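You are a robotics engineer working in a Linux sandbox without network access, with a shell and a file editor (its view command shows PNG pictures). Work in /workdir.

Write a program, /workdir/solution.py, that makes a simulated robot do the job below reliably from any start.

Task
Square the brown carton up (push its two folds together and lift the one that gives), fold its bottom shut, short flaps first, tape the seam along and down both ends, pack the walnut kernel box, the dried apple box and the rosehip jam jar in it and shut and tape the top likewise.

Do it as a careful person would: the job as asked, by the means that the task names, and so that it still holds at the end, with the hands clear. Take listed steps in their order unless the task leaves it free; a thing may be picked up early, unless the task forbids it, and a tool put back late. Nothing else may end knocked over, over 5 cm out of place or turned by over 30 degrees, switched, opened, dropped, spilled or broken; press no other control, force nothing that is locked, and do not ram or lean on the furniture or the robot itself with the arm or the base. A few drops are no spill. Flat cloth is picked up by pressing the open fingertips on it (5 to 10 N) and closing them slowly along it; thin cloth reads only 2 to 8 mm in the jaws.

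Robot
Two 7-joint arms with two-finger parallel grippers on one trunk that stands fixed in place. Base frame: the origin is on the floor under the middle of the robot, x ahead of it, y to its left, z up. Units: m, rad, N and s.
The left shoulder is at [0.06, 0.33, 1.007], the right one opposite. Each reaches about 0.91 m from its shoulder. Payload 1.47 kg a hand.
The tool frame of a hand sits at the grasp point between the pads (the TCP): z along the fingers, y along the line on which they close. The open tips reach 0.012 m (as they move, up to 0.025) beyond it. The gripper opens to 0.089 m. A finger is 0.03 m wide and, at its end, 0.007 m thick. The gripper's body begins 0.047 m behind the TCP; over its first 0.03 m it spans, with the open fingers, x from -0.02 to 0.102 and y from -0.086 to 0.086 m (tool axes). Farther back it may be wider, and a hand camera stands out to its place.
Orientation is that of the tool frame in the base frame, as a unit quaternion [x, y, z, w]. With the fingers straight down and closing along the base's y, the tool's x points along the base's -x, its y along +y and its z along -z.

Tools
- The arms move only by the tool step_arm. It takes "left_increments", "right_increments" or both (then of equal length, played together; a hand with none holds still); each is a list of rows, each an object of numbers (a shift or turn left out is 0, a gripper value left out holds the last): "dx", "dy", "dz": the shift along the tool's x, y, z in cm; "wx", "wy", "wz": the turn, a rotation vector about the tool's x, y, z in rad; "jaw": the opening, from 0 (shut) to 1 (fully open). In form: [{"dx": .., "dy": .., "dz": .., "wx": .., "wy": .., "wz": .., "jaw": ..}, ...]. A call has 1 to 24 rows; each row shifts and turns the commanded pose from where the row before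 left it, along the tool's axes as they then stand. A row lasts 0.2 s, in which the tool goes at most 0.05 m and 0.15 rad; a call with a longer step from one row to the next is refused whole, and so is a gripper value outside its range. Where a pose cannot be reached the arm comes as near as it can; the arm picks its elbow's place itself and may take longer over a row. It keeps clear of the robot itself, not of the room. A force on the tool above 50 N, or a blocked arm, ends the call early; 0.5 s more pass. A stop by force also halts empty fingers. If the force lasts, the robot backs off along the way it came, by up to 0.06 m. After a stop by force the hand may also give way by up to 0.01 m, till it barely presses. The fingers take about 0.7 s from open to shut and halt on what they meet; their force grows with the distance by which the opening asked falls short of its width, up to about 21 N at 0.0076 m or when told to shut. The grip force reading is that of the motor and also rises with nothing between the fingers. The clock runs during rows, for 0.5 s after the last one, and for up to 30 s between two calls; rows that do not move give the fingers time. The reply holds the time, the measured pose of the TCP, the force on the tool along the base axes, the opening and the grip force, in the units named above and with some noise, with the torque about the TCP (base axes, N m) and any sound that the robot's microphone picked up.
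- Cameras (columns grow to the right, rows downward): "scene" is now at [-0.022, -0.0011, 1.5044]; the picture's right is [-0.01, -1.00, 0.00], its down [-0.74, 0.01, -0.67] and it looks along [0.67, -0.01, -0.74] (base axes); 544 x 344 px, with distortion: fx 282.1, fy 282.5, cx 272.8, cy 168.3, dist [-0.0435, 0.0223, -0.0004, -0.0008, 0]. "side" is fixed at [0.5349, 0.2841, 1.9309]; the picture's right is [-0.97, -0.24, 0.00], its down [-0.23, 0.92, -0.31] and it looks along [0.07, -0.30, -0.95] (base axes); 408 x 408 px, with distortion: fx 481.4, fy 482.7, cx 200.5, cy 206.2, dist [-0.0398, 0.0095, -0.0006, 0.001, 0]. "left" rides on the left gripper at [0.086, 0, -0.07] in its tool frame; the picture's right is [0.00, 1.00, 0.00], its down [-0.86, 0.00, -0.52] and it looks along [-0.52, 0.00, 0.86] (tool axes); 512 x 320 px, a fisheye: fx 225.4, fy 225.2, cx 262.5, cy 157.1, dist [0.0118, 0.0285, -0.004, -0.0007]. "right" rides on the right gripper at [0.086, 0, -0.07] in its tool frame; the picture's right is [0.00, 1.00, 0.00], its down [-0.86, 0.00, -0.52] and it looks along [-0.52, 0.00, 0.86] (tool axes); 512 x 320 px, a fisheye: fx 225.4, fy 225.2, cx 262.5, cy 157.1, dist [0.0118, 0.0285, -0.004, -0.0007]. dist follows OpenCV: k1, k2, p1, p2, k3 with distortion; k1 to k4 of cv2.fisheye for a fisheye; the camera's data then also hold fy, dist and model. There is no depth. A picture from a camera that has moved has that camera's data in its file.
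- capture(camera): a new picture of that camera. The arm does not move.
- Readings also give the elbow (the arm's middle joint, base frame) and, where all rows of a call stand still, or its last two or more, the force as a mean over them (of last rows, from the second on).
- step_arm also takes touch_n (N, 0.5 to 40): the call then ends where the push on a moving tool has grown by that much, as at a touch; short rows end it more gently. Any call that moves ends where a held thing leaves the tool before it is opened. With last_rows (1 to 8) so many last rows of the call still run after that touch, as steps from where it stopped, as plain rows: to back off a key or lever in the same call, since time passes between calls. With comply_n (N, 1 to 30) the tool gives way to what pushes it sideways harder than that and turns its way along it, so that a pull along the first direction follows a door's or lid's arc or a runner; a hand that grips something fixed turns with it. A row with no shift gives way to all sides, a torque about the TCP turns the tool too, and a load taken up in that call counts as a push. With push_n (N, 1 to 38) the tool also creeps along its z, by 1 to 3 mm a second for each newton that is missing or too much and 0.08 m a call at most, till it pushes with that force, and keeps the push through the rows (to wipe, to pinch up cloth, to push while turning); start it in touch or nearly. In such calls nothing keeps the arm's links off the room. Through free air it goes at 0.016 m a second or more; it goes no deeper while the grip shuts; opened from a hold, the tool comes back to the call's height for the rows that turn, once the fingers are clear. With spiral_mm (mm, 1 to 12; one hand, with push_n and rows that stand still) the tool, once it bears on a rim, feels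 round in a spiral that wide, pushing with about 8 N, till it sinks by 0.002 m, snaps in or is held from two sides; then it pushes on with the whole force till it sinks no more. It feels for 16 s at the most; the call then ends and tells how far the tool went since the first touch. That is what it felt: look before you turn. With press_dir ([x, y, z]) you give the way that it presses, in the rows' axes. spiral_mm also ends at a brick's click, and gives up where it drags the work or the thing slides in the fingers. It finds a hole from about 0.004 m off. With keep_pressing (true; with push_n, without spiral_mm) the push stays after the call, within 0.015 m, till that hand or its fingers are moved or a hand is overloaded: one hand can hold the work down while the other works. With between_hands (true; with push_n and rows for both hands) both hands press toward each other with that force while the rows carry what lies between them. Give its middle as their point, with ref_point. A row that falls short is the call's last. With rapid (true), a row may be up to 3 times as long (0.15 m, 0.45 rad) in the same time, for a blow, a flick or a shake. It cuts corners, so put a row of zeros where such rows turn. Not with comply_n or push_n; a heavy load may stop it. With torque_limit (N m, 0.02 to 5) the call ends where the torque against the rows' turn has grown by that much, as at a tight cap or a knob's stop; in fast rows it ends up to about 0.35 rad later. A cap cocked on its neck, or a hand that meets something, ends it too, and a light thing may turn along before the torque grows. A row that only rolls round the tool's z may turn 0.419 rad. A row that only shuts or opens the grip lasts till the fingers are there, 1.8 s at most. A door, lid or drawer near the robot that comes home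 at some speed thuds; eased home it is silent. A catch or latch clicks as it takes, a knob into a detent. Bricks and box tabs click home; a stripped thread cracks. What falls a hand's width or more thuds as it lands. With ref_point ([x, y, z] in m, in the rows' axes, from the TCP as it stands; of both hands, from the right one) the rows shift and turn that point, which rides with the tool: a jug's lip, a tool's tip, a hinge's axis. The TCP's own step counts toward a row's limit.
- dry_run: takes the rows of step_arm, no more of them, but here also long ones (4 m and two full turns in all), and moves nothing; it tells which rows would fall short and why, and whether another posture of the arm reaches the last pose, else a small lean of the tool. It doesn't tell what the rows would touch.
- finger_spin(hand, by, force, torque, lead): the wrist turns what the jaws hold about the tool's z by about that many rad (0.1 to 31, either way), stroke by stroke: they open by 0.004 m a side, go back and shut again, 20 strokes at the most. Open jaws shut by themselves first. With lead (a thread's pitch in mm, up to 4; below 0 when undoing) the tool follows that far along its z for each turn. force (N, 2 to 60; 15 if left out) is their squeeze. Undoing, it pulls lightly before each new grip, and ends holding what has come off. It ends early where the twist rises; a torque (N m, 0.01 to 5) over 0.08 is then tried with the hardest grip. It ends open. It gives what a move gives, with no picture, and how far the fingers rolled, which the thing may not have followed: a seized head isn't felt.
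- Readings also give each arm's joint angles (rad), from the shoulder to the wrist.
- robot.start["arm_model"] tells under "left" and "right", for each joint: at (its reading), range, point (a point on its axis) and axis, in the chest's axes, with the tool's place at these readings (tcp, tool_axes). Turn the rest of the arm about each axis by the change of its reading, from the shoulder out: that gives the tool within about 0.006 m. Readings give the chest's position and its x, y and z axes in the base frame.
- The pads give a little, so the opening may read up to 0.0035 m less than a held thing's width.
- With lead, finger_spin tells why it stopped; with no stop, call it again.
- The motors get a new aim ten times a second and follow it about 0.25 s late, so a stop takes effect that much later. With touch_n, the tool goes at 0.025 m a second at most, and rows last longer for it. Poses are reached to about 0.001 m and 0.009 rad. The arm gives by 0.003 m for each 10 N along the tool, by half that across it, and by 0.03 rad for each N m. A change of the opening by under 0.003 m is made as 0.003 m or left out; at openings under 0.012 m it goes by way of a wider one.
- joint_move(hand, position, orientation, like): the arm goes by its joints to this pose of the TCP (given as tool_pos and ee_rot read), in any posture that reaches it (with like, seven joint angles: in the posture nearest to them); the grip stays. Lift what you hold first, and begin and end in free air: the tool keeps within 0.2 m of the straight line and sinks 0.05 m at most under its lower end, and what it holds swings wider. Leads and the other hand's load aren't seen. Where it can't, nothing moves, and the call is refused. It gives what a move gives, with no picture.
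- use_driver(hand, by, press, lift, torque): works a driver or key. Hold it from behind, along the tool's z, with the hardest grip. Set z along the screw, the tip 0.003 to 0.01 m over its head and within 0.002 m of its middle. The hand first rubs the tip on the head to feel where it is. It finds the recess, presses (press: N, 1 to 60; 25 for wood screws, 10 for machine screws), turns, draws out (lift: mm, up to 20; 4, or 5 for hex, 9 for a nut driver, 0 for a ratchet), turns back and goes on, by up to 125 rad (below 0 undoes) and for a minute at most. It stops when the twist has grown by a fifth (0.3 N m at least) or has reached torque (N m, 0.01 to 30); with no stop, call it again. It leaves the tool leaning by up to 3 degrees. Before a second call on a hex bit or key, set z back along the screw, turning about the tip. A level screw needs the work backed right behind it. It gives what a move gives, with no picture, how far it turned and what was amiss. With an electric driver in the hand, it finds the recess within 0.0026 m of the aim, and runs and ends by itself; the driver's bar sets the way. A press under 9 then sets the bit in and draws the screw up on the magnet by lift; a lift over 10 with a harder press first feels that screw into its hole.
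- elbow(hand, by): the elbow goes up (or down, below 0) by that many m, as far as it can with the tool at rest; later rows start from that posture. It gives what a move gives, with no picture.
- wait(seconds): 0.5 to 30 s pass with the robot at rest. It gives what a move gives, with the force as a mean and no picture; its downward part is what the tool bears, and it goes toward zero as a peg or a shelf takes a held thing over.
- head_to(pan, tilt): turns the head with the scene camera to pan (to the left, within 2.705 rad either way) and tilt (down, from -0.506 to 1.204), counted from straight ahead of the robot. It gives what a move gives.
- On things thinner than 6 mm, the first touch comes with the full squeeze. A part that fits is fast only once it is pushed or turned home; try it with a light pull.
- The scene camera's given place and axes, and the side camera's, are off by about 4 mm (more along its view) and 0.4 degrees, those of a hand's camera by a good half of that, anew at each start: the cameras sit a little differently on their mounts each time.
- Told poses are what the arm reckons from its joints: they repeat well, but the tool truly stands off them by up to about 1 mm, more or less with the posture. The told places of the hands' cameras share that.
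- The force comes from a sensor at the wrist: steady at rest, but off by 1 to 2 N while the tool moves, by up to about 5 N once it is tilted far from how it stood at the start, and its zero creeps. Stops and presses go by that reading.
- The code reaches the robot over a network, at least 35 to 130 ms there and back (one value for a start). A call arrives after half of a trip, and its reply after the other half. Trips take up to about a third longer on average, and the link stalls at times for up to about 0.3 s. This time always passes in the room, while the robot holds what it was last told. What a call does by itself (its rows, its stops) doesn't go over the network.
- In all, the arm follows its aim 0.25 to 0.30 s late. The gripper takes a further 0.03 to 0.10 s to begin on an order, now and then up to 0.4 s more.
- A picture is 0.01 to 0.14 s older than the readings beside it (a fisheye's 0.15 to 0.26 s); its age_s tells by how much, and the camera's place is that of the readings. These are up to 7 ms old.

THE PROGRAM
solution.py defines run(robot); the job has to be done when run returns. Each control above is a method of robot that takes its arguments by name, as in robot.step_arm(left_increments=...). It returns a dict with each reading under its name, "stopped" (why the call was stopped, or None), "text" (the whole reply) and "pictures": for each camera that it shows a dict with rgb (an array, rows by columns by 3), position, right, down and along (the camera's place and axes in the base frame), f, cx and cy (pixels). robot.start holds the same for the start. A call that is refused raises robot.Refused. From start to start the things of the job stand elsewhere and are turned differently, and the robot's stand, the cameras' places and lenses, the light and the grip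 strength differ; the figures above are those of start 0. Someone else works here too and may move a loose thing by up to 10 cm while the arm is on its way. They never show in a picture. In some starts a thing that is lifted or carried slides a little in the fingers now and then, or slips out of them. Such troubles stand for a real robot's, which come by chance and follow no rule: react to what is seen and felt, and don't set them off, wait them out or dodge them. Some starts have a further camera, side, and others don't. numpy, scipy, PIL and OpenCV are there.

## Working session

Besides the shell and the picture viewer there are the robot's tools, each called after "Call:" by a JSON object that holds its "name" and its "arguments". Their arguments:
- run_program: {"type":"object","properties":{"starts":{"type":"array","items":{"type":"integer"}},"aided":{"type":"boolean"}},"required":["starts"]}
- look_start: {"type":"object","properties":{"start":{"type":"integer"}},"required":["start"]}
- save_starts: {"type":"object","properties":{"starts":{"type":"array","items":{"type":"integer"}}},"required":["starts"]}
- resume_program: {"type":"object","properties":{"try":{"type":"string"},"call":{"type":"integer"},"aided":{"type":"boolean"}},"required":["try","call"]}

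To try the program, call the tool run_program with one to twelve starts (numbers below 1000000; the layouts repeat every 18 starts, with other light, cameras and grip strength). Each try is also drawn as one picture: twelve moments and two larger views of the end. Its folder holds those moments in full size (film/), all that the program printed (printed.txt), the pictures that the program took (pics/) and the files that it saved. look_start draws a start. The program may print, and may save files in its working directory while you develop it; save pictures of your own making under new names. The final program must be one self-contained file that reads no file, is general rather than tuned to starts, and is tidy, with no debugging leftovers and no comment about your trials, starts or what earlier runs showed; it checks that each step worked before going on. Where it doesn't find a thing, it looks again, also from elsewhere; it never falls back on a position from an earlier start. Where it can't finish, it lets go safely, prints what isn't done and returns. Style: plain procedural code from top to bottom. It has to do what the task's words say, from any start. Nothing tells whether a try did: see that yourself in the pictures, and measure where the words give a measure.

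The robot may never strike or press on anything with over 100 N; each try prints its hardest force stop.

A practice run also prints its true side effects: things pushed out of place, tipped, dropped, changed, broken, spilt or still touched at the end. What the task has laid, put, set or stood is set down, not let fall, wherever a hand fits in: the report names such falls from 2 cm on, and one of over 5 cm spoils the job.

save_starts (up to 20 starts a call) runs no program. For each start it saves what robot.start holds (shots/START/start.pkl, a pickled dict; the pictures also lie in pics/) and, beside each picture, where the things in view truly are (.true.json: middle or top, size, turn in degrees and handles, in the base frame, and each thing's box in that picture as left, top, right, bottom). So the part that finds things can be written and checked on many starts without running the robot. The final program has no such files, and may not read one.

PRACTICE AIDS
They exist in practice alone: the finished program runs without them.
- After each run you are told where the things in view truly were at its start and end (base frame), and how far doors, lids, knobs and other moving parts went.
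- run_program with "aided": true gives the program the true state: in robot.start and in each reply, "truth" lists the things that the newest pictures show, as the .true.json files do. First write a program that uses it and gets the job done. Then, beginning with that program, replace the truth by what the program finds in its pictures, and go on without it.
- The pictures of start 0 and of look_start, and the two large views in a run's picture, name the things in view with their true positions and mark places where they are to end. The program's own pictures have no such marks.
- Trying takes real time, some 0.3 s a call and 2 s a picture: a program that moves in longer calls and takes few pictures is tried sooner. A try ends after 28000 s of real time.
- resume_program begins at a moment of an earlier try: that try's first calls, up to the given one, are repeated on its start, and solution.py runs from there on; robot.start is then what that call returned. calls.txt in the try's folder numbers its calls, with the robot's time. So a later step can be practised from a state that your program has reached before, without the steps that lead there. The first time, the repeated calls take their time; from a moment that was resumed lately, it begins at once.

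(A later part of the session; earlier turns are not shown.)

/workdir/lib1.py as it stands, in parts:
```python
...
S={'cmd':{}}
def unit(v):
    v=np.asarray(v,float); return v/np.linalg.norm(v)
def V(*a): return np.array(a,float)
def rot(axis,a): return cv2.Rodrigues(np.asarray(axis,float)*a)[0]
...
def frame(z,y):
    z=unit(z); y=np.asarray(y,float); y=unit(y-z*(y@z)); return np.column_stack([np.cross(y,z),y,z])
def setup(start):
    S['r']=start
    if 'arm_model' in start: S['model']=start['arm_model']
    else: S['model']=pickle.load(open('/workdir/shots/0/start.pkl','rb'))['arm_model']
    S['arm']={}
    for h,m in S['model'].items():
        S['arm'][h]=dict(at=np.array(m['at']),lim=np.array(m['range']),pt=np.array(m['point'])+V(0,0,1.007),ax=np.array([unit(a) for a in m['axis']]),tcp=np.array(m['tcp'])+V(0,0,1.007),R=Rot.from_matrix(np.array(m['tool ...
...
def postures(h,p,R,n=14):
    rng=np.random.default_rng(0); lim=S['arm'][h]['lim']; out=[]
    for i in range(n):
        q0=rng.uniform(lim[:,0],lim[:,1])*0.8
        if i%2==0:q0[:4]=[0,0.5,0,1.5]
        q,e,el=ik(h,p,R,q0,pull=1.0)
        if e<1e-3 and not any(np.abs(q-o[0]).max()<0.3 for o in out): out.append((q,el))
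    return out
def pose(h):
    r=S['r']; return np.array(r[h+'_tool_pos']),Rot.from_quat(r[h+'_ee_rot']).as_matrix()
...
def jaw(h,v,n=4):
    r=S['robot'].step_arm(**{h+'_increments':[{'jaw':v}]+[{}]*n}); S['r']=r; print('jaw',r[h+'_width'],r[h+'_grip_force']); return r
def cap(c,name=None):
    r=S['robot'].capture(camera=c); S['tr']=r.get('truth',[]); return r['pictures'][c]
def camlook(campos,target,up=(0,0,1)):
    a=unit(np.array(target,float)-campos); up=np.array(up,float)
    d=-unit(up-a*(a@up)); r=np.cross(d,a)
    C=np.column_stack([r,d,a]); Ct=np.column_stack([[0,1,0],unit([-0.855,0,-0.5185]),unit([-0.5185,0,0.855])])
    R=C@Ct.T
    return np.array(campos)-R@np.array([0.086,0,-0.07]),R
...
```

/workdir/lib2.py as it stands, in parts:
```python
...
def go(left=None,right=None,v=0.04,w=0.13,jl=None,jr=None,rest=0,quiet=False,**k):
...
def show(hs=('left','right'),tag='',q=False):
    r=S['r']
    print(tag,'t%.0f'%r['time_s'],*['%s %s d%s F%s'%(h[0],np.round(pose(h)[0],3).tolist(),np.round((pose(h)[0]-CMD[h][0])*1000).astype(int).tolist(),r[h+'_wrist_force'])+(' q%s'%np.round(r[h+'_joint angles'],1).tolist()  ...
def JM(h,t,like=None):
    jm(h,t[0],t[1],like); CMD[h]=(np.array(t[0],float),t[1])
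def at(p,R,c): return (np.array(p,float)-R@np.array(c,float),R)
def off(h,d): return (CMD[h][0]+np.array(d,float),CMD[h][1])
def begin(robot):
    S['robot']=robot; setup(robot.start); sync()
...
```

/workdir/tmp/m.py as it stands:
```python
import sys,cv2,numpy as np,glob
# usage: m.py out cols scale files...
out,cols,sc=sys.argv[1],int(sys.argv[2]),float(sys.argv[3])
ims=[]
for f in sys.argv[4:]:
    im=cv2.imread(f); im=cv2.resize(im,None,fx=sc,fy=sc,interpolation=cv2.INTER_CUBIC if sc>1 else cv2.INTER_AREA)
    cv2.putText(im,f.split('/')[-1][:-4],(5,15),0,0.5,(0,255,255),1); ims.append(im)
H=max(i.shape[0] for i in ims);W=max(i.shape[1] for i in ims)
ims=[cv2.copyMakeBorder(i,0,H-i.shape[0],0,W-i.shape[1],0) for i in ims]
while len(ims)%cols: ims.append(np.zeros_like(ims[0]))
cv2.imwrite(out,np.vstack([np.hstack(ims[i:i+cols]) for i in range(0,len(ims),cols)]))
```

```bash
cd /workdir; python3 tmp/m.py tmp/a.png 3 1.0 runs/003_start0/pics/019_left.png runs/003_start0/pics/023_left.png runs/003_start0/pics/028_left.png runs/003_start0/pics/032_left.png runs/003_start0/pics/037_left.png runs/003_start0/pics/041_left.png
```

```text
(no output)
```

View /workdir/tmp/a.png

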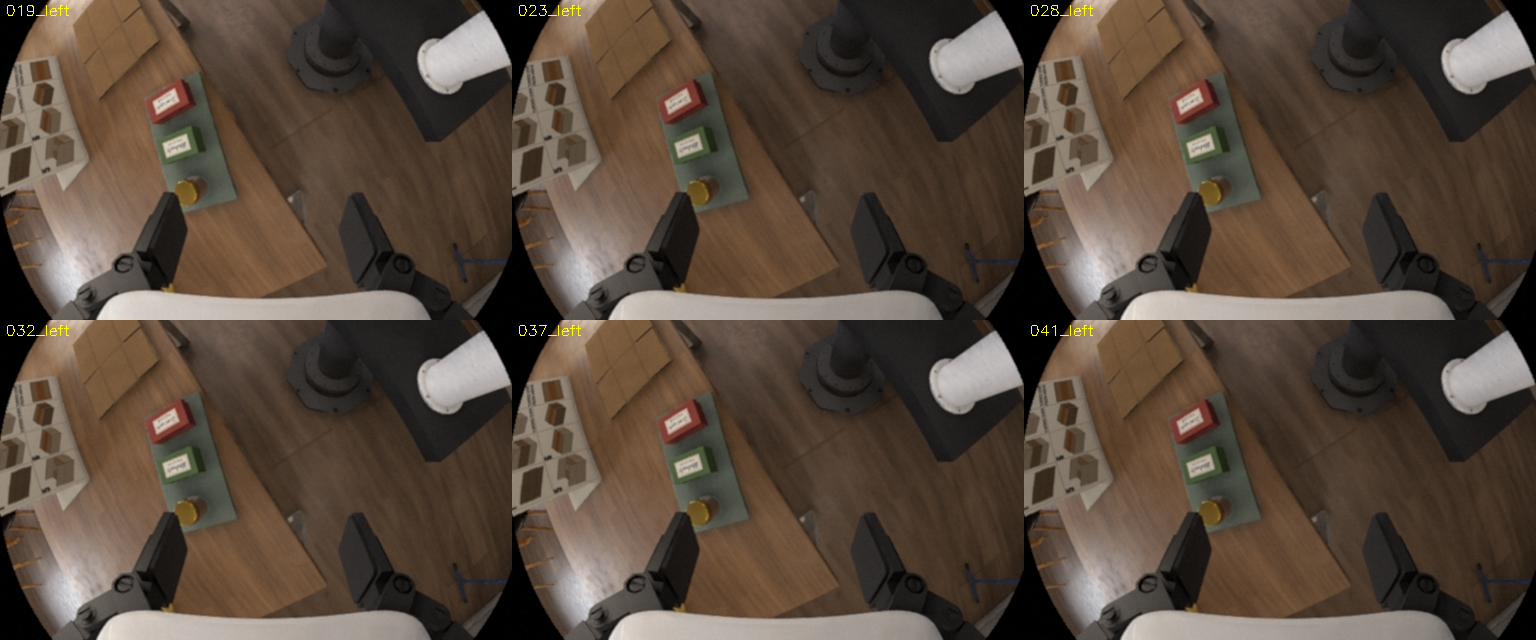

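View /workdir/runs/014_start0/film.png

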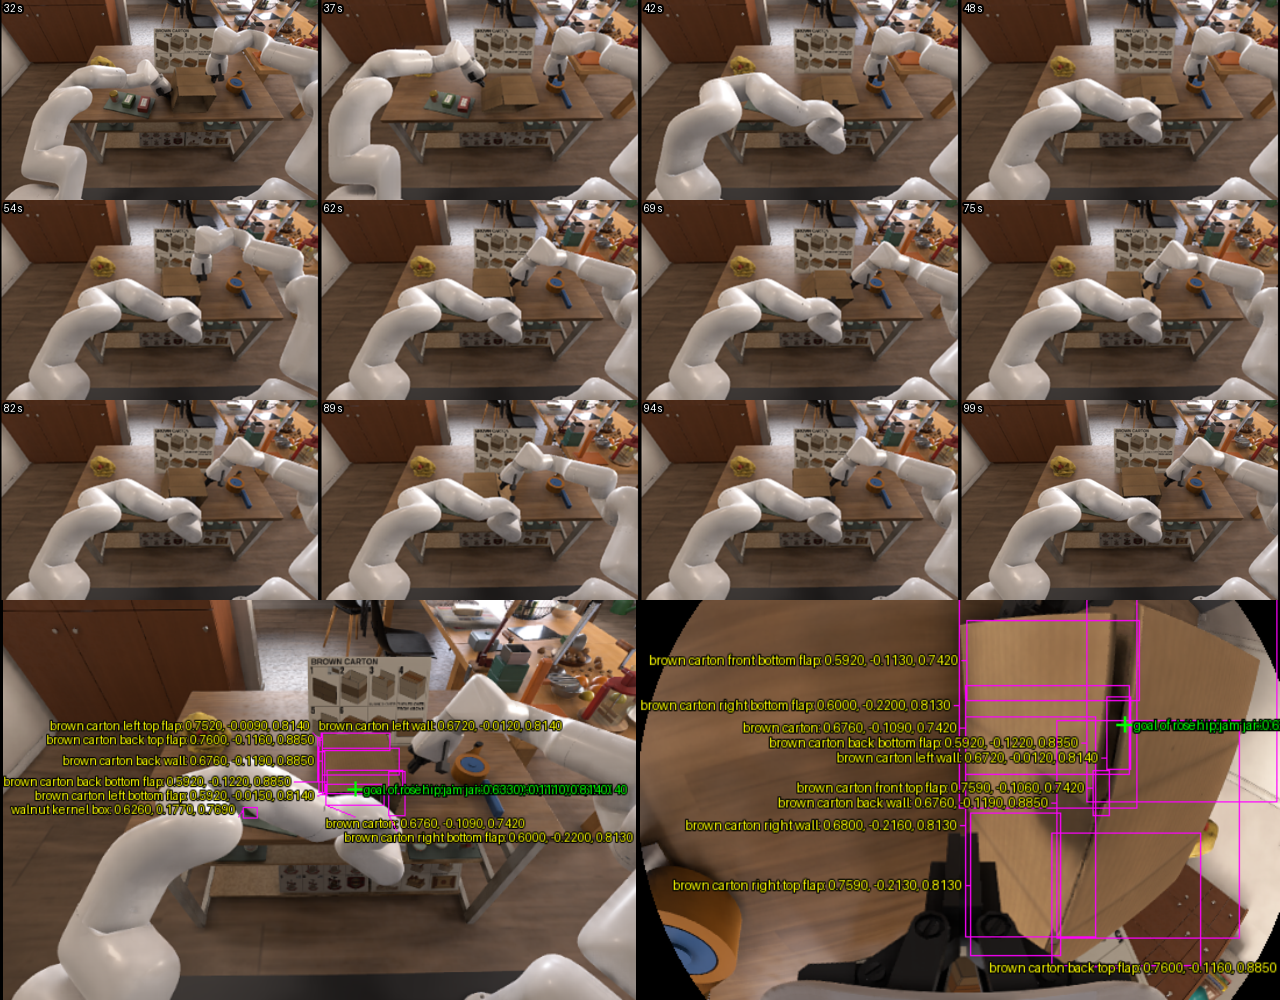

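```bash
cd /workdir; for k in 003 004 005 006; do echo == $k; sed -n '/^def run/,$p' runs/${k}_start0/solution.py; done; cat runs/004_start0/printed.txt | cut -c1-260 | head -30
```

```text
== 003
def run(robot):
    S['robot']=robot; S['r']=robot.start
    D=frame([0,0,-1],[0,1,0])
    mv('right',[0.665,-0.529,0.9],D,jaw=0.6)
    cap('right','g1')
    mv('right',[0.665,-0.529,0.772],D)
    jaw('right',0)
    cap('right','g2')
    mv('right',[0.665,-0.529,0.9],D,v=0.02)
    r=robot.wait(seconds=1); print(r['right_wrist_force'],r['right_wrist_torque']); gunT(r)
    cap('right','g3')
    mv('right',[0.45,-0.2,1.05],D)
    mv('right',[0.45,-0.2,1.05],frame([0,0,-1],[-1,0,0]))
    r=robot.wait(seconds=1); print(r['right_wrist_force'],r['right_wrist_torque']); gunT(r)
    cap('scene','g4'); cap('side','g4s')
    # roller now near (0.483,-0.003,1.05)
    c=np.array([0.475,-0.02,1.05])
    for i,off in enumerate([(0,0.03,0.15),(0,0.13,0.07),(0.0,0.14,0.0),(0.09,0.10,0.0),(0.12,0.04,0.02),(-0.07,0.11,0.03)]):
        p,R=camlook(c+np.array(off)*1.15,c,up=(0,-1,0.01) if i==0 else (0,0,1))
        try:
            mv('left',p+np.array([0,0.1,0.0]),R)
            mv('left',p,R)
            cap('left','l%d'%i)
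            mv('left',p+np.array([0,0.1,0.0]),R)
        except robot.Refused as e: print(e)
== 004
def run(robot):
    S['robot']=robot; setup(robot.start)
    D=frame([0,0,-1],[0,1,0])
    mv('right',[0.56,-0.46,0.80],D,jaw=0.0)
    mv('right',[0.56,-0.46,0.74],D,v=0.005,touch_n=3)
    p=pose('right')[0]
    for i in range(3):
        S['r']=robot.step_arm(right_increments=[{'dz':0.15},{},{}]); rep('right','push')
    for i in range(2):
        S['r']=robot.step_arm(right_increments=[{},{},{}]); rep('right','hold')
    S['r']=robot.step_arm(right_increments=[{'dx':0.1},{},{}]); rep('right','side')
    S['r']=robot.step_arm(left_increments=[{'dx':0.1},{},{}]); rep('right','other')
    S['r']=robot.step_arm(right_increments=[{'dz':-0.15},{},{}]); rep('right','back')
    S['r']=robot.step_arm(right_increments=[{'dz':-2},{},{}]); rep('right','back')
    mv('right',[0.665,-0.529,0.9],D,jaw=0.6)
    mv('right',[0.665,-0.529,0.772],D)
    jaw('right',0)
    mv('right',[0.665,-0.529,0.9],D,v=0.02)
    mv('right',[0.55,-0.3,1.0],D)
    jm('right',[0.52,-0.22,1.0],frame([0,0,-1],[-1,0,0]))
    truth('gun')
    c=np.array([0.545,-0.04,1.0])
    for i,off in enumerate([(0,0.03,0.15),(0,0.13,0.07),(0.0,0.14,0.0),(0.10,0.09,0.0),(0.12,0.04,0.03),(-0.09,0.10,0.02)]):
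        p,R=camlook(c+np.array(off)*1.15,c,up=(0,1,0.01) if i==0 else (0,0,-1))
        try:
            jm('left',p+np.array([0,0.12,0.03]),R)
            mv('left',p,R)
            cap('left')
            mv('left',p+np.array([0,0.12,0.03]),R)
        except robot.Refused as e: print(e)
== 005
def run(robot):
    S['robot']=robot; setup(robot.start)
    D=frame([0,0,-1],[0,1,0])
    for a in (-90,-180,-270):
        mv('right',[0.55,-0.25,1.0],rot(V(0,0,1),np.radians(a))@D)
    mv('right',[0.52,-0.22,1.0])
    truth('gun')
    c=np.array([0.545,-0.04,1.0])
    for i,off in enumerate([(0,0.03,0.15),(0,0.13,0.07),(0.0,0.14,0.0),(0.10,0.09,0.0),(0.12,0.04,0.03),(-0.09,0.10,0.02)]):
        p,R=camlook(c+np.array(off)*1.15,c,up=(0,-1,0.01) if i==0 else (0,0,-1))
        try:
            jm('left',p+np.array([0,0.12,0.03]),R)
            mv('left',p,R)
            cap('left')
            mv('left',p+np.array([0,0.12,0.03]),R)
        except robot.Refused as e: print(e)
== 006
def run(robot):
    S['robot']=robot; setup(robot.start)
    D=frame([0,0,-1],[0,1,0])
    mv('right',[0.55,-0.2,0.93],D)
    p,R=camlook(V(0.55,0.12,1.03),V(0.55,-0.2,1.05),up=(0,0,-1))
    jm('left',p,R); cap('left')
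    jaw('right',0); cap('left')
    mv('right',[0.55,-0.2,0.93],rot(V(0,0,1),-np.pi/2)@D); cap('left')
    jaw('right',1); cap('left')
mv right t 2.8 p [ 0.5598 -0.4588  0.7992] F [0.3, -0.2, 0.2] T [0.04, 0.03, -0.01] w 0.0 q [1.81, -0.95, -1.87, 1.97, -1.05, 1.11, -2.73] el [0.17, -0.56, 1.16] 
mv ERR [-0.0002 -0.0009  0.0249] right t 5.2 p [ 0.5598 -0.4609  0.7649] F [0.0, -0.1, 0.7] T [0.02, 0.01, 0.0] w 0.0 q [1.84, -1.0, -1.94, 1.97, -1.12, 1.06, -2.7] el [0.18, -0.56, 1.15] stopped in row 9 (right hand): the force on the tool changed by as much 
push right t 6.5 p [ 0.5599 -0.4609  0.7648] F [-0.4, -0.4, 2.8] T [0.04, 0.0, 0.01] w 0.0 q [1.84, -1.0, -1.94, 1.97, -1.12, 1.06, -2.7] el [0.18, -0.56, 1.15] 
push right t 7.8 p [ 0.5599 -0.4609  0.7648] F [-2.6, -0.3, 6.9] T [0.01, 0.04, 0.0] w 0.0 q [1.84, -1.0, -1.94, 1.97, -1.12, 1.06, -2.7] el [0.18, -0.56, 1.15] 
push right t 9.0 p [ 0.5599 -0.4608  0.7648] F [-3.6, -0.4, 9.1] T [0.01, 0.07, -0.01] w 0.0 q [1.84, -1.0, -1.94, 1.97, -1.12, 1.06, -2.7] el [0.18, -0.56, 1.15] 
hold right t 10.2 p [ 0.5599 -0.4608  0.7648] F [-3.7, -0.4, 9.0] T [0.02, 0.05, -0.01] w 0.0 q [1.84, -1.0, -1.94, 1.97, -1.12, 1.06, -2.7] el [0.18, -0.56, 1.15] 
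hold right t 11.5 p [ 0.5599 -0.4608  0.7648] F [-3.7, -0.5, 8.9] T [0.02, 0.05, 0.01] w 0.0 q [1.84, -1.0, -1.94, 1.97, -1.12, 1.06, -2.7] el [0.18, -0.56, 1.15] 
side right t 12.8 p [ 0.5599 -0.4608  0.7648] F [-1.9, -0.2, 9.8] T [-0.02, 0.11, -0.01] w 0.0 q [1.84, -1.0, -1.94, 1.97, -1.12, 1.06, -2.7] el [0.18, -0.56, 1.15] 
other right t 14.0 p [ 0.5599 -0.4608  0.7648] F [-1.9, -0.5, 9.9] T [0.02, 0.13, 0.0] w 0.0 q [1.84, -1.0, -1.94, 1.97, -1.12, 1.06, -2.7] el [0.18, -0.56, 1.15] 
back right t 15.3 p [ 0.5599 -0.4609  0.7648] F [-0.2, -0.1, 5.9] T [-0.02, 0.03, 0.01] w 0.0 q [1.84, -1.0, -1.94, 1.97, -1.12, 1.06, -2.7] el [0.18, -0.56, 1.15] 
back right t 16.6 p [ 0.5589 -0.4605  0.7817] F [-0.1, -0.4, 0.1] T [0.06, -0.01, 0.0] w 0.0 q [1.82, -0.98, -1.9, 1.98, -1.09, 1.08, -2.7] el [0.17, -0.56, 1.16] 
mv right t 18.3 p [ 0.6646 -0.5285  0.8996] F [-0.2, 0.1, -0.4] T [0.0, -0.02, -0.02] w 0.0531 q [2.12, -1.03, -1.9, 1.29, -0.96, 1.45, -3.0] el [0.24, -0.53, 1.14] 
mv right t 19.8 p [ 0.6653 -0.5285  0.7728] F [0.2, 0.0, 0.6] T [0.0, 0.01, 0.0] w 0.0531 q [2.13, -1.18, -2.02, 1.38, -1.07, 1.24, -2.95] el [0.25, -0.54, 1.1] 
jaw 0.022 20.9
mv right t 24.0 p [ 0.6657 -0.5289  0.8999] F [0.2, -0.1, -4.3] T [-0.08, 0.35, 0.0] w 0.022 q [2.14, -1.04, -1.9, 1.26, -0.96, 1.47, -3.0] el [0.24, -0.52, 1.14] 
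mv right t 26.2 p [ 0.5489 -0.3001  0.9986] F [0.0, -0.2, -4.3] T [-0.04, 0.32, 0.0] w 0.022 q [1.87, -0.69, -1.46, 1.86, -0.7, 1.42, -2.57] el [0.16, -0.49, 1.24] 
Traceback (most recent call last):
  File "solution.py", line 114, in run
    jm('right',[0.52,-0.22,1.0],frame([0,0,-1],[-1,0,0]))
    ~~^^^^^^^^^^^^^^^^^^^^^^^^^^^^^^^^^^^^^^^^^^^^^^^^^^^
  File "solution.py", line 61, in jm
    r=S['robot'].joint_move(hand=h,position=[float(x) for x in p],orientation=[float(x) for x in Rot.from_matrix(R).as_quat()],**k); S['r']=r; rep(h,'jm'); return r
```

```bash
cd /workdir; cat >> lib2.py <<'EOF'
ROLLER=V(-0.195,-0.034,0)
def gunR(elev,head=0.0):
    "elev 90 = gun vertical; less: handle leans ahead (+y for head 0)"
    e=np.radians(elev); z=V(np.cos(head),np.sin(head),0); t=np.cross(Z,z)
    x=t*np.cos(e)+Z*np.sin(e)
    return np.column_stack([x,np.cross(z,x),z])
def gun(p,elev,head=0.0): return at(p,gunR(elev,head),ROLLER)
def FT(h='right'):
    r=S['r']; return 'F%s T%s w%.4f'%(r[h+'_wrist_force'],r[h+'_wrist_torque'],r[h+'_width'])
def others():
    return [ {k:v for k,v in t.items() if k!='box'} for t in S['tr'] if 'tape' in t['name']]
EOF
cat > tmp/e1.py <<'EOF'
def run(robot):
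    begin(robot)
    D=frame([0,0,-1],[0,1,0])
    go(None,[(V(0.665,-0.529,0.9),D)],jr=0.6,quiet=True)
    go(None,[(V(0.665,-0.529,0.772),D)],quiet=True)
    jaw('right',0)
    go(None,[(V(0.665,-0.529,0.9),D),(V(0.6,-0.4,1.05),D)],v=0.03,quiet=True)
    ax=unit([1,0,-1])
    go(None,[(V(0.6,-0.35,1.08),rot(ax,a)@D) for a in np.linspace(0,np.pi,7)[1:]]); show(['right'],q=True)
    go(None,gun([0.78,-0.03,0.80],90)); show(['right'],q=True); print(FT())
    p,R=camlook(V(0.76,0.27,0.86),V(0.78,0.0,0.76),up=(0,0,-1))
    JM('left',(p,R)); cap('left'); cap('scene'); cap('side'); print(others())
    go(None,gun([0.78,-0.03,0.74],90),v=0.004,touch_n=3); print(FT()); cap('left'); print(others())
    go(None,off('right',[0,0,-0.003]),v=0.003,rest=3,quiet=True); print(FT())
    for i in range(6):
        go(None,off('right',[0,0.005 if i<2 else 0.02,0]),v=0.005,rest=3); print(FT()); cap('left'); print(others())
    cap('scene'); cap('side')
EOF
cat lib1.py lib2.py tmp/e1.py > solution.py
```

```text
(no output)
```

Call:
{"name": "run_program", "arguments": {"starts": [0], "aided": true}}

```text
start 0: the program ran to its end; ended at 35 s after 28 calls; force stops 0; side effects: parcel gun is still touched; picture: runs/015_start0/film.png
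truly, at the start (base frame, m): brown carton middle [0.674, -0.18, 0.742], turned -90.0 degrees; walnut kernel box middle [0.626, 0.177, 0.769], turned -15.0 degrees; brown carton inside top [0.632, -0.18, 0.813], turned -90.0 degrees; dried apple box middle [0.601, 0.085, 0.767], turned -10.0 degrees; rosehip jam jar middle [0.65, 0.266, 0.781], turned -5.0 degrees; brown carton left bottom flap middle [0.595, -0.15, 0.748], turned to 0.0 degrees (shut 90.0, open 0.0); brown carton front bottom flap middle [0.591, -0.18, 0.742], turned to 0.0 degrees (shut 90.0, open 0.0); brown carton back bottom flap middle [0.591, -0.32, 0.751], turned to 0.0 degrees (shut 90.0, open 0.0); brown carton left wall middle [0.674, -0.15, 0.748], turned to 2.0 degrees (shut 90.0, open 0.0); brown carton back wall middle [0.674, -0.32, 0.751], turned to 178.0 degrees (shut 90.0, open 0.0)
truly, at the end (base frame, m): brown carton middle [0.674, -0.18, 0.742], turned -90.0 degrees; walnut kernel box middle [0.626, 0.177, 0.769], turned -15.0 degrees; brown carton inside top [0.632, -0.18, 0.813], turned -90.0 degrees; dried apple box middle [0.601, 0.085, 0.767], turned -10.0 degrees; rosehip jam jar middle [0.65, 0.266, 0.781], turned -5.0 degrees; blue tape gun middle [0.778, -0.091, 0.893], turned 21.0 degrees; produce board middle [0.625, 0.174, 0.744], turned -15.0 degrees; brown carton left top flap middle [0.754, -0.15, 0.748], turned to 0.0 degrees (shut 90.0, open 0.0); brown carton front top flap middle [0.758, -0.18, 0.742], turned to 0.0 degrees (shut 90.0, open 0.0); brown carton left wall middle [0.674, -0.15, 0.748], turned to 2.0 degrees (shut 90.0, open 0.0); carton leaflet middle [1.01, -0.18, 0.873], turned -90.0 degrees; brown carton left bottom flap middle [0.595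, -0.15, 0.748], turned to 0.0 degrees (shut 90.0, open 0.0); brown carton front bottom flap middle [0.591, -0.18, 0.742], turned to 0.0 degrees (shut 90.0, open 0.0); brown carton back top flap middle [0.758, -0.32, 0.751], turned to 0.0 degrees (shut 90.0, open 0.0); brown carton back wall middle [0.674, -0.32, 0.751], turned to 178.0 degrees (shut 90.0, open 0.0); yellow t-shirt middle [0.971, 0.418, 0.772], its own corners (two of the hem, then the upper outer ends) [[0.975, 0.339, 0.741], [0.967, 0.411, 0.741], [1.069, 0.467, 0.741], [0.894, 0.363, 0.741]], the middle of its top edge [0.993, 0.502, 0.745], 21% lying open
truly, parts that move: brown carton left bottom flap turns from 90 (shut) to 0 (open) degrees: 0 at the start, 0 to 0 on the way, 0 at the end; brown carton front bottom flap turns from 90 (shut) to 0 (open) degrees: 0 at the start, 0 to 0 on the way, 0 at the end; brown carton back bottom flap turns from 90 (shut) to 0 (open) degrees: 0 at the start, 0 to 0 on the way, 0 at the end; brown carton left wall turns from 90 (shut) to 0 (open) degrees: 2 at the start, 2 to 2 on the way, 2 at the end; brown carton back wall turns from 90 (shut) to 0 (open) degrees: 178 at the start, 178 to 178 on the way, 178 at the end; brown carton back top flap turns from 90 (shut) to 0 (open) degrees: 0 at the start, 0 to 0 on the way, 0 at the end; brown carton front top flap turns from 90 (shut) to 0 (open) degrees: 0 at the start, 0 to 0 on the way, 0 at the end; brown carton left top flap turns from 90 (shut) to 0 (open) degrees: 0 at the start, 0 to 0 on the way, 0 at the end
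top_z': [0.74, 1.047], 'handles': [[0.777, -0.074, 0.987]]}]
F[-0.7, -0.3, 1.9] T[0.19, -0.19, -0.07] w0.0220
 t29 r [0.775, -0.074, 0.949] d[-5, -16, 17] F[-0.7, -0.4, 1.8] right hand out of reach, approached as far as the arm can: row 1 (row 1: joint 1 at its end (1 is at
F[-0.7, -0.4, 1.8] T[0.19, -0.2, -0.05] w0.0220
[{'name': 'blue tape gun', 'centre': [0.778, -0.092, 0.893], 'size': [0.307, 0.125, 0.058], 'yaw': 29.0, 'tilt': 91, 'foot_top_z': [0.739, 1.047], 'handles': [[0.777, -0.075, 0.987]]}]
 t30 r [0.776, -0.074, 0.949] d[-5, -20, 17] F[-1.1, 0.0, 1.4] right hand out of reach, approached as far as the arm can: row 1 (row 1: joint 1 at its end (1 is at
F[-1.1, 0.0, 1.4] T[0.17, -0.13, -0.11] w0.0220
[{'name': 'blue tape gun', 'centre': [0.779, -0.092, 0.893], 'size': [0.307, 0.125, 0.058], 'yaw': 27.0, 'tilt': 91, 'foot_top_z': [0.739, 1.047], 'handles': [[0.778, -0.075, 0.987]]}]
 t31 r [0.776, -0.074, 0.949] d[-5, -40, 17] F[-0.8, -0.3, 1.6] right hand out of reach, approached as far as the arm can: row 1 (row 1: joint 1 at its end (1 is at
F[-0.8, -0.3, 1.6] T[0.17, -0.17, -0.08] w0.0220
[{'name': 'blue tape gun', 'centre': [0.779, -0.091, 0.893], 'size': [0.307, 0.125, 0.058], 'yaw': 26.0, 'tilt': 91, 'foot_top_z': [0.739, 1.047], 'handles': [[0.777, -0.075, 0.987]]}]
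 t32 r [0.775, -0.074, 0.949] d[-5, -60, 17] F[-0.7, -0.3, 2.2] right hand out of reach, approached as far as the arm can: row 1 (row 1: joint 1 at its end (1 is at
F[-0.7, -0.3, 2.2] T[0.16, -0.15, -0.1] w0.0220
[{'name': 'blue tape gun', 'centre': [0.778, -0.091, 0.893], 'size': [0.307, 0.125, 0.058], 'yaw': 21.0, 'tilt': 91, 'foot_top_z': [0.739, 1.048], 'handles': [[0.777, -0.074, 0.987]]}]
 t33 r [0.775, -0.074, 0.949] d[-5, -80, 17] F[-0.6, -0.2, 1.5] right hand out of reach, approached as far as the arm can: row 1 (row 1: joint 1 at its end (1 is at
F[-0.6, -0.2, 1.5] T[0.17, -0.22, -0.1] w0.0220
[{'name': 'blue tape gun', 'centre': [0.778, -0.091, 0.893], 'size': [0.307, 0.125, 0.058], 'yaw': 21.0, 'tilt': 91, 'foot_top_z': [0.739, 1.048], 'handles': [[0.777, -0.074, 0.987]]}]
 t34 r [0.775, -0.074, 0.949] d[-5, -100, 17] F[-0.3, -0.3, 1.7] right hand out of reach, approached as far as the arm can: row 1 (row 1: joint 1 at its end (1 is at
F[-0.3, -0.3, 1.7] T[0.16, -0.19, -0.09] w0.0220
[{'name': 'blue tape gun', 'centre': [0.778, -0.091, 0.893], 'size': [0.307, 0.125, 0.058], 'yaw': 21.0, 'tilt': 91, 'foot_top_z': [0.739, 1.048], 'handles': [[0.777, -0.074, 0.987]]}]
```

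```bash
cd /workdir; head -16 runs/015_start0/printed.txt | cut -c1-300; python3 - <<'EOF'
import pickle
m=pickle.load(open('shots/0/start.pkl','rb'))['arm_model']
for h in m: print(h,m[h]['range'], m[h]['point'][:2], m[h]['axis'][:2])
EOF
```

```text
jaw 0.022 21.2
 t17 r [0.6, -0.349, 1.079] d[0, 1, -1] F[-1.1, 0.2, -6.5]
 t17 r [0.6, -0.349, 1.079] d[0, 1, -1] F[-1.1, 0.2, -6.5] q[1.8, -1.3, -1.4, 2.6, 0.2, -1.3, -1.4]
 t21 r [0.775, -0.072, 0.998] d[-5, -8, 2] F[-0.7, 0.8, -6.2] right hand out of reach, approached as far as the arm can: row 9 (row 9: joint 1 at its end (1 is at
 t21 r [0.775, -0.072, 0.998] d[-5, -8, 2] F[-0.7, 0.8, -6.2] q[3.1, -1.6, -1.6, 1.4, -0.0, -1.3, -1.6] right hand out of reach, approached as far as the arm can: row 9 (row 9: joint 1 at its end (1 is at
F[-0.7, 0.8, -6.2] T[0.08, -0.31, -0.13] w0.0220
jm left t 22.7 p [0.7676 0.1587 0.8585] F [0.6, 0.9, -0.7] T [-0.18, 0.06, -0.06] w 0.0887 q [-0.13, 1.04, 0.38, 0.96, 0.38, 1.12, 1.54] el [0.34, 0.35, 1.11]
[{'name': 'blue tape gun', 'centre': [0.778, -0.089, 0.942], 'size': [0.307, 0.125, 0.058], 'yaw': 2.0, 'tilt': 91, 'foot_top_z': [0.788, 1.096], 'handles': [[0.777, -0.072, 1.035]]}]
 t27 r [0.775, -0.074, 0.95] d[-5, -10, 14] F[-0.5, 0.6, -3.8] right hand out of reach, approached as far as the arm can: row 14 (row 14: joint 1 at its end (1 is 
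F[-0.5, 0.6, -3.8] T[0.14, -0.34, -0.11] w0.0220
[{'name': 'blue tape gun', 'centre': [0.778, -0.091, 0.894], 'size': [0.307, 0.125, 0.058], 'yaw': 14.0, 'tilt': 91, 'foot_top_z': [0.74, 1.047], 'handles': [[0.777, -0.074, 0.987]]}]
F[-0.7, -0.3, 1.9] T[0.19, -0.19, -0.07] w0.0220
 t29 r [0.775, -0.074, 0.949] d[-5, -16, 17] F[-0.7, -0.4, 1.8] right hand out of reach, approached as far as the arm can: row 1 (row 1: joint 1 at its end (1 is at
F[-0.7, -0.4, 1.8] T[0.19, -0.2, -0.05] w0.0220
[{'name': 'blue tape gun', 'centre': [0.778, -0.092, 0.893], 'size': [0.307, 0.125, 0.058], 'yaw': 29.0, 'tilt': 91, 'foot_top_z': [0.739, 1.047], 'handles': [[0.777, -0.075, 0.987]]}]
 t30 r [0.776, -0.074, 0.949] d[-5, -20, 17] F[-1.1, 0.0, 1.4] right hand out of reach, approached as far as the arm can: row 1 (row 1: joint 1 at its end (1 is at
left [[-3.05433, 3.05433], [-2.02458, 2.05949], [-3.05433, 3.05433], [-0.05236, 3.15905], [-3.05433, 3.05433], [-1.65806, 3.10669], [-3.05433, 3.05433]] [[0.06, 0.33, 0.0], [0.06, 0.33, 0.0]] [[0.0, 0.0, -1.0], [-0.4254, 0.905, 0.0]]
right [[-3.05433, 3.05433], [-2.02458, 2.05949], [-3.05433, 3.05433], [-0.05236, 3.15905], [-3.05433, 3.05433], [-1.65806, 3.10669], [-3.05433, 3.05433]] [[0.06, -0.33, 0.0], [0.06, -0.33, 0.0]] [[0.0, 0.0, 1.0], [-0.9995, -0.032, 0.0]]
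```

View /workdir/runs/015_start0/film.png

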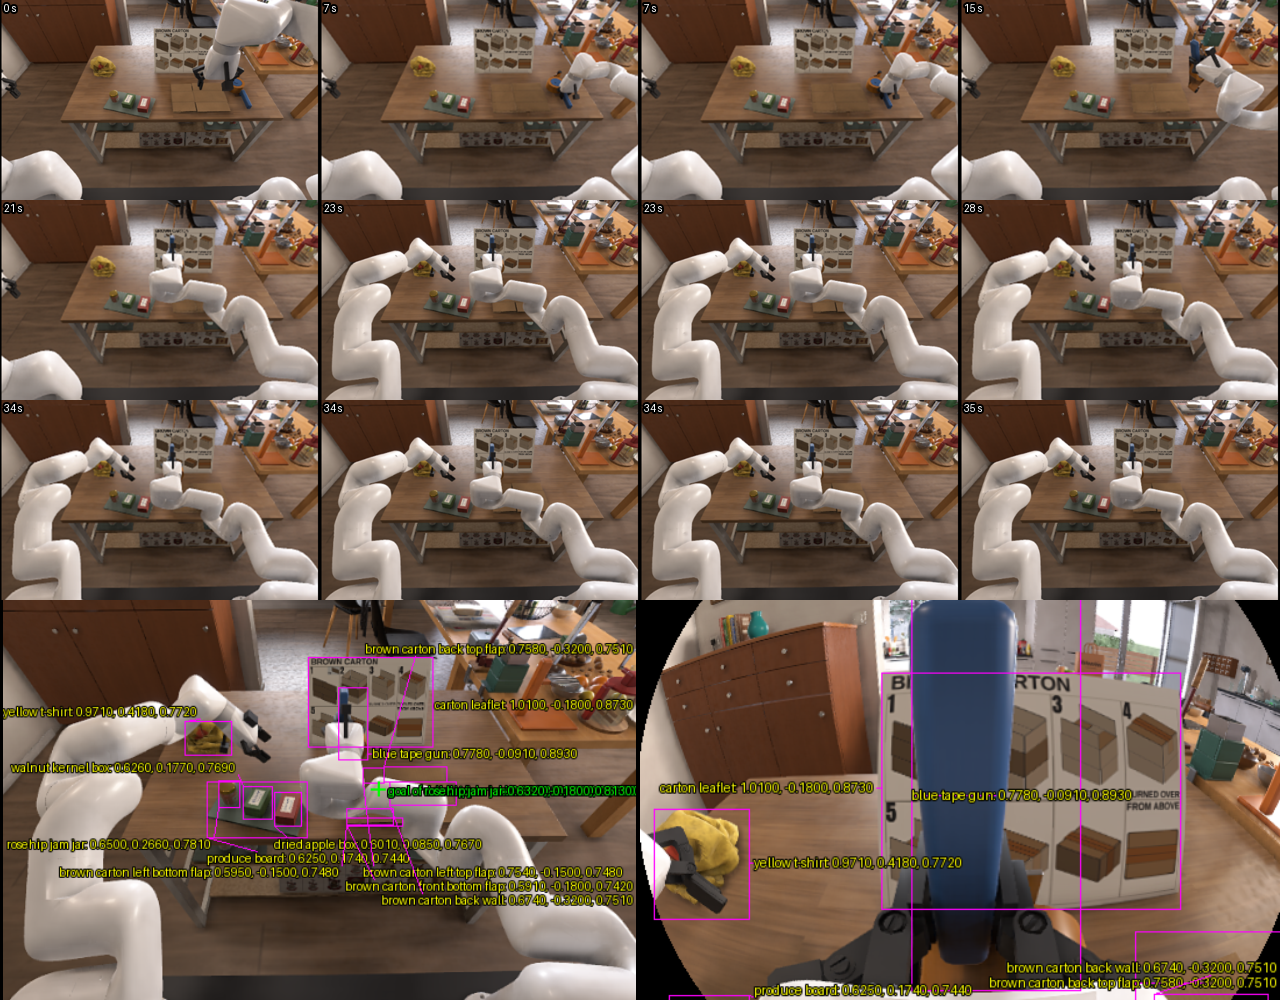

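```bash
cd /workdir
python3 - <<'EOF'
exec(open('lib1.py').read()); exec(open('lib2.py').read())
setup(pickle.load(open('shots/0/start.pkl','rb')))
D=frame([0,0,-1],[0,1,0])
for nm,t in (('pick',(V(0.665,-0.529,0.9),D)),('pick180',(V(0.665,-0.529,0.9),rot(Z,np.pi)@D)),('v',gun([0.78,-0.03,0.8],90)),('v2',gun([0.65,-0.25,0.8],90)),('e',gun([0.65,0,0.8],30))):
    print(nm)
    for q,el in postures('right',*t,n=30): print('  ',np.round(q,2),np.round(el,2))
EOF
for i in 0 1 2 3 4 5 6 7 8 9 10 11 12 13 14 15 16 17; do python3 -c "
import pickle;s=pickle.load(open('/workdir/shots/$i/start.pkl','rb'));print($i,s['left_joint angles'],s['right_joint angles'],s['left_tool_pos'],s['right_tool_pos'])"; done
```

```text
pick
   [-0.13  0.65 -0.26  1.34  0.17  1.17  2.73] [ 0.27 -0.37  1.21]
   [-1.02  1.03  1.24  1.29 -0.96  1.45 -3.  ] [ 0.24 -0.52  1.14]
   [ 2.11 -1.08 -1.83  1.28 -1.02  1.49 -2.98] [ 0.24 -0.53  1.13]
   [-2.82 -0.91  2.08  1.3   0.78  1.36  2.43] [ 0.31 -0.29  1.17]
   [ 3.03 -0.65  2.84  1.34  0.2   1.17  2.72] [ 0.28 -0.37  1.21]
pick180
   [-0.63  0.68  0.46  1.34 -0.3   1.19 -0.15] [ 0.25 -0.44  1.21]
   [-2.85 -0.87  2.16  1.31  0.71  1.32 -0.68] [ 0.31 -0.3   1.17]
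   [ 2.97 -0.64  2.93  1.34  0.14  1.17 -0.39] [ 0.27 -0.38  1.21]
   [ 2.17 -0.93 -2.06  1.3  -0.81  1.37  0.09] [ 0.24 -0.51  1.16]
v
   [ 0.45  0.99  0.18  1.41  0.66 -1.02 -0.56] [ 0.3  -0.2   1.13]
   [ 1.24  1.05 -1.17  1.5  -2.34  0.32 -2.96] [ 0.19 -0.1   1.13]
   [-0.09  0.72  0.68  1.68 -2.63  0.98  2.37] [ 0.29 -0.32  1.2 ]
   [-2.14 -1.1   2.42  1.54  0.81 -0.71  0.06] [ 0.24 -0.11  1.11]
   [ 0.69  0.98 -0.2   1.45  0.75 -0.9  -0.33] [ 0.28 -0.17  1.13]
   [ 1.3   1.76 -1.64  1.34  2.71  0.04 -0.94] [ 0.19 -0.07  0.96]
   [-1.84 -1.76  1.5   1.34  2.71  0.04 -0.94] [ 0.19 -0.07  0.96]
v2
   [-0.28  0.58  0.48  2.38  0.13 -1.37 -0.29] [ 0.26 -0.36  1.23]
   [-1.15  0.25  1.27  2.42 -3.01  0.95  2.83] [ 0.14 -0.39  1.29]
   [ 1.44  0.33 -1.33  2.4  -2.99  0.87 -2.92] [ 0.12 -0.23  1.28]
e
   [0.03 1.68 1.48 1.6  3.03 1.64 0.61] [ 0.35 -0.27  0.97]
   [ 0.72  0.84  0.25  1.52 -2.19  1.21  1.35] [ 0.24 -0.15  1.16]
   [-1.77 -0.97  2.45  1.47 -1.71  0.75  1.52] [ 0.15 -0.08  1.14]
   [ 1.11  0.86 -0.3   1.49 -1.93  0.97  1.46] [ 0.19 -0.11  1.16]
0 [-0.44, 0.138, -0.257, 1.773, 0.037, 1.232, 2.436] [1.602, -0.656, -0.881, 1.99, -0.49, 1.602, -2.323] [0.4622, 0.6538, 1.0032] [0.416, -0.2014, 1.0923]
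1 [-0.517, -0.267, -0.019, 2.0, -0.005, 1.405, 2.609] [1.0, -0.714, -0.555, 2.175, -0.353, 1.6, -2.59] [0.4041, 0.5351, 1.0776] [0.3663, -0.2831, 1.0929]
2 [0.679, -0.274, -0.255, 2.18, -0.072, 1.229, -2.684] [1.4, -0.56, -0.81, 2.094, -0.398, 1.464, -2.423] [0.4276, 0.1765, 1.0138] [0.4155, -0.2039, 1.0622]
3 [-0.372, 0.131, -0.265, 1.672, 0.035, 1.342, 2.499] [1.278, -0.787, -0.696, 2.15, -0.473, 1.639, -2.431] [0.4812, 0.6285, 1.0421] [0.3768, -0.269, 1.0878]
4 [-0.166, 0.244, 0.457, 1.716, -0.115, 1.21, -2.82] [1.588, -0.654, -1.023, 2.121, -0.552, 1.426, -2.377] [0.5835, 0.2011, 0.984] [0.4422, -0.2217, 1.0251]
5 [0.667, -0.326, -0.253, 2.046, -0.082, 1.412, -2.702] [1.417, -0.497, -0.85, 2.133, -0.375, 1.368, -2.429] [0.4207, 0.1925, 1.0763] [0.4232, -0.1873, 1.0358]
6 [-0.449, 0.129, -0.237, 1.693, 0.031, 1.321, 2.449] [1.97, -0.738, -1.522, 1.705, -0.738, 1.504, -2.615] [0.4649, 0.6502, 1.0347] [0.5749, -0.3234, 1.0125]
7 [-0.44, 0.136, -0.253, 1.749, 0.035, 1.262, 2.438] [1.143, -0.431, -0.649, 2.133, -0.262, 1.368, -2.546] [0.4629, 0.6532, 1.0134] [0.418, -0.1979, 1.048]
8 [-1.312, -0.347, 0.653, 1.981, 0.209, 1.443, 2.426] [1.377, -0.567, -1.22, 2.096, -0.552, 1.304, -2.766] [0.407, 0.5301, 1.0812] [0.4901, -0.3616, 0.9905]
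9 [-0.705, -0.264, 0.054, 1.976, 0.014, 1.429, 2.487] [1.496, -0.691, -0.969, 2.039, -0.553, 1.545, -2.471] [0.3807, 0.57, 1.0849] [0.4456, -0.2684, 1.0622]
10 [0.812, -0.169, -0.326, 2.128, -0.059, 1.176, -2.628] [1.11, -0.611, -0.635, 2.192, -0.351, 1.468, -2.536] [0.4414, 0.1387, 0.9968] [0.3933, -0.2447, 1.0618]
11 [-0.911, -0.271, 0.145, 2.082, 0.04, 1.326, 2.361] [1.422, -0.485, -0.853, 2.133, -0.368, 1.358, -2.431] [0.3542, 0.6018, 1.0488] [0.4246, -0.1842, 1.0338]
12 [0.887, -0.34, -0.236, 2.059, -0.08, 1.414, -2.466] [1.482, -0.723, -0.997, 2.091, -0.59, 1.51, -2.478] [0.3742, 0.1144, 1.0758] [0.4475, -0.2799, 1.0422]
13 [-0.265, 0.152, -0.37, 1.812, 0.059, 1.189, 2.489] [1.506, -0.71, -0.984, 2.103, -0.576, 1.497, -2.436] [0.4833, 0.6259, 0.9867] [0.4419, -0.2613, 1.0408]
14 [-0.557, 0.145, -0.173, 1.813, 0.026, 1.185, 2.403] [1.072, -0.48, -0.408, 2.119, -0.185, 1.47, -2.417] [0.4486, 0.6696, 0.9859] [0.3614, -0.151, 1.0835]
15 [0.806, -0.148, -0.309, 2.101, -0.049, 1.182, -2.621] [1.103, -0.634, -0.641, 2.225, -0.365, 1.457, -2.536] [0.4443, 0.1301, 0.9988] [0.3896, -0.2498, 1.0542]
16 [-0.684, -0.267, 0.058, 2.009, 0.016, 1.398, 2.512] [1.635, -0.775, -1.004, 2.086, -0.632, 1.545, -2.332] [0.3869, 0.5615, 1.0743] [0.4386, -0.2391, 1.0431]
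17 [-0.55, 0.131, -0.117, 1.749, 0.017, 1.262, 2.47] [1.948, -0.682, -1.52, 1.792, -0.689, 1.431, -2.583] [0.468, 0.6461, 1.0137] [0.5615, -0.2986, 1.0005]
```

```bash
cd /workdir; cat > tmp/e1.py <<'EOF'
def run(robot):
    begin(robot)
    D=frame([0,0,-1],[0,1,0])
    JM('right',camlook(V(0.80,-0.18,0.92),V(1.01,-0.18,0.873)),like=[0,0.5,0,1.7,0,0.3,0]); cap('right')
    go(None,off('right',[-0.15,-0.1,0.15]),quiet=True)
    JM('right',(V(0.665,-0.529,0.92),D),like=[-1.02,1.03,1.24,1.29,-0.96,1.45,-3.0])
    go(None,[(V(0.665,-0.529,0.9),D)],jr=0.6,quiet=True)
    go(None,[(V(0.665,-0.529,0.772),D)],quiet=True)
    jaw('right',0)
    go(None,[(V(0.665,-0.529,0.9),D),(V(0.6,-0.4,1.05),D)],v=0.03,quiet=True)
    ax=unit([1,0,-1])
    go(None,[(V(0.6,-0.35,1.08),rot(ax,a)@D) for a in np.linspace(0,np.pi,7)[1:]],quiet=True); show(['right'],q=True)
    go(None,gun([0.78,-0.03,0.80],90),quiet=True); show(['right'],q=True); print(FT())
    p,R=camlook(V(0.76,0.25,0.84),V(0.78,0.0,0.76),up=(0,0,-1))
    JM('left',(p,R)); cap('left'); 
    go(None,gun([0.78,-0.03,0.74],90),v=0.004,touch_n=3); print(FT()); cap('left')
    go(None,off('right',[0,0,-0.003]),v=0.003,rest=3,quiet=True); print(FT())
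    for i in range(6):
        go(None,off('right',[0,0.005 if i<2 else 0.02,0]),v=0.005,rest=3,quiet=True); print(pose('right')[0],FT()); cap('left')
    cap('scene'); cap('side'); print([t['name'] for t in S['tr']])
EOF
cat lib1.py lib2.py tmp/e1.py > solution.py
```

```text
(no output)
```

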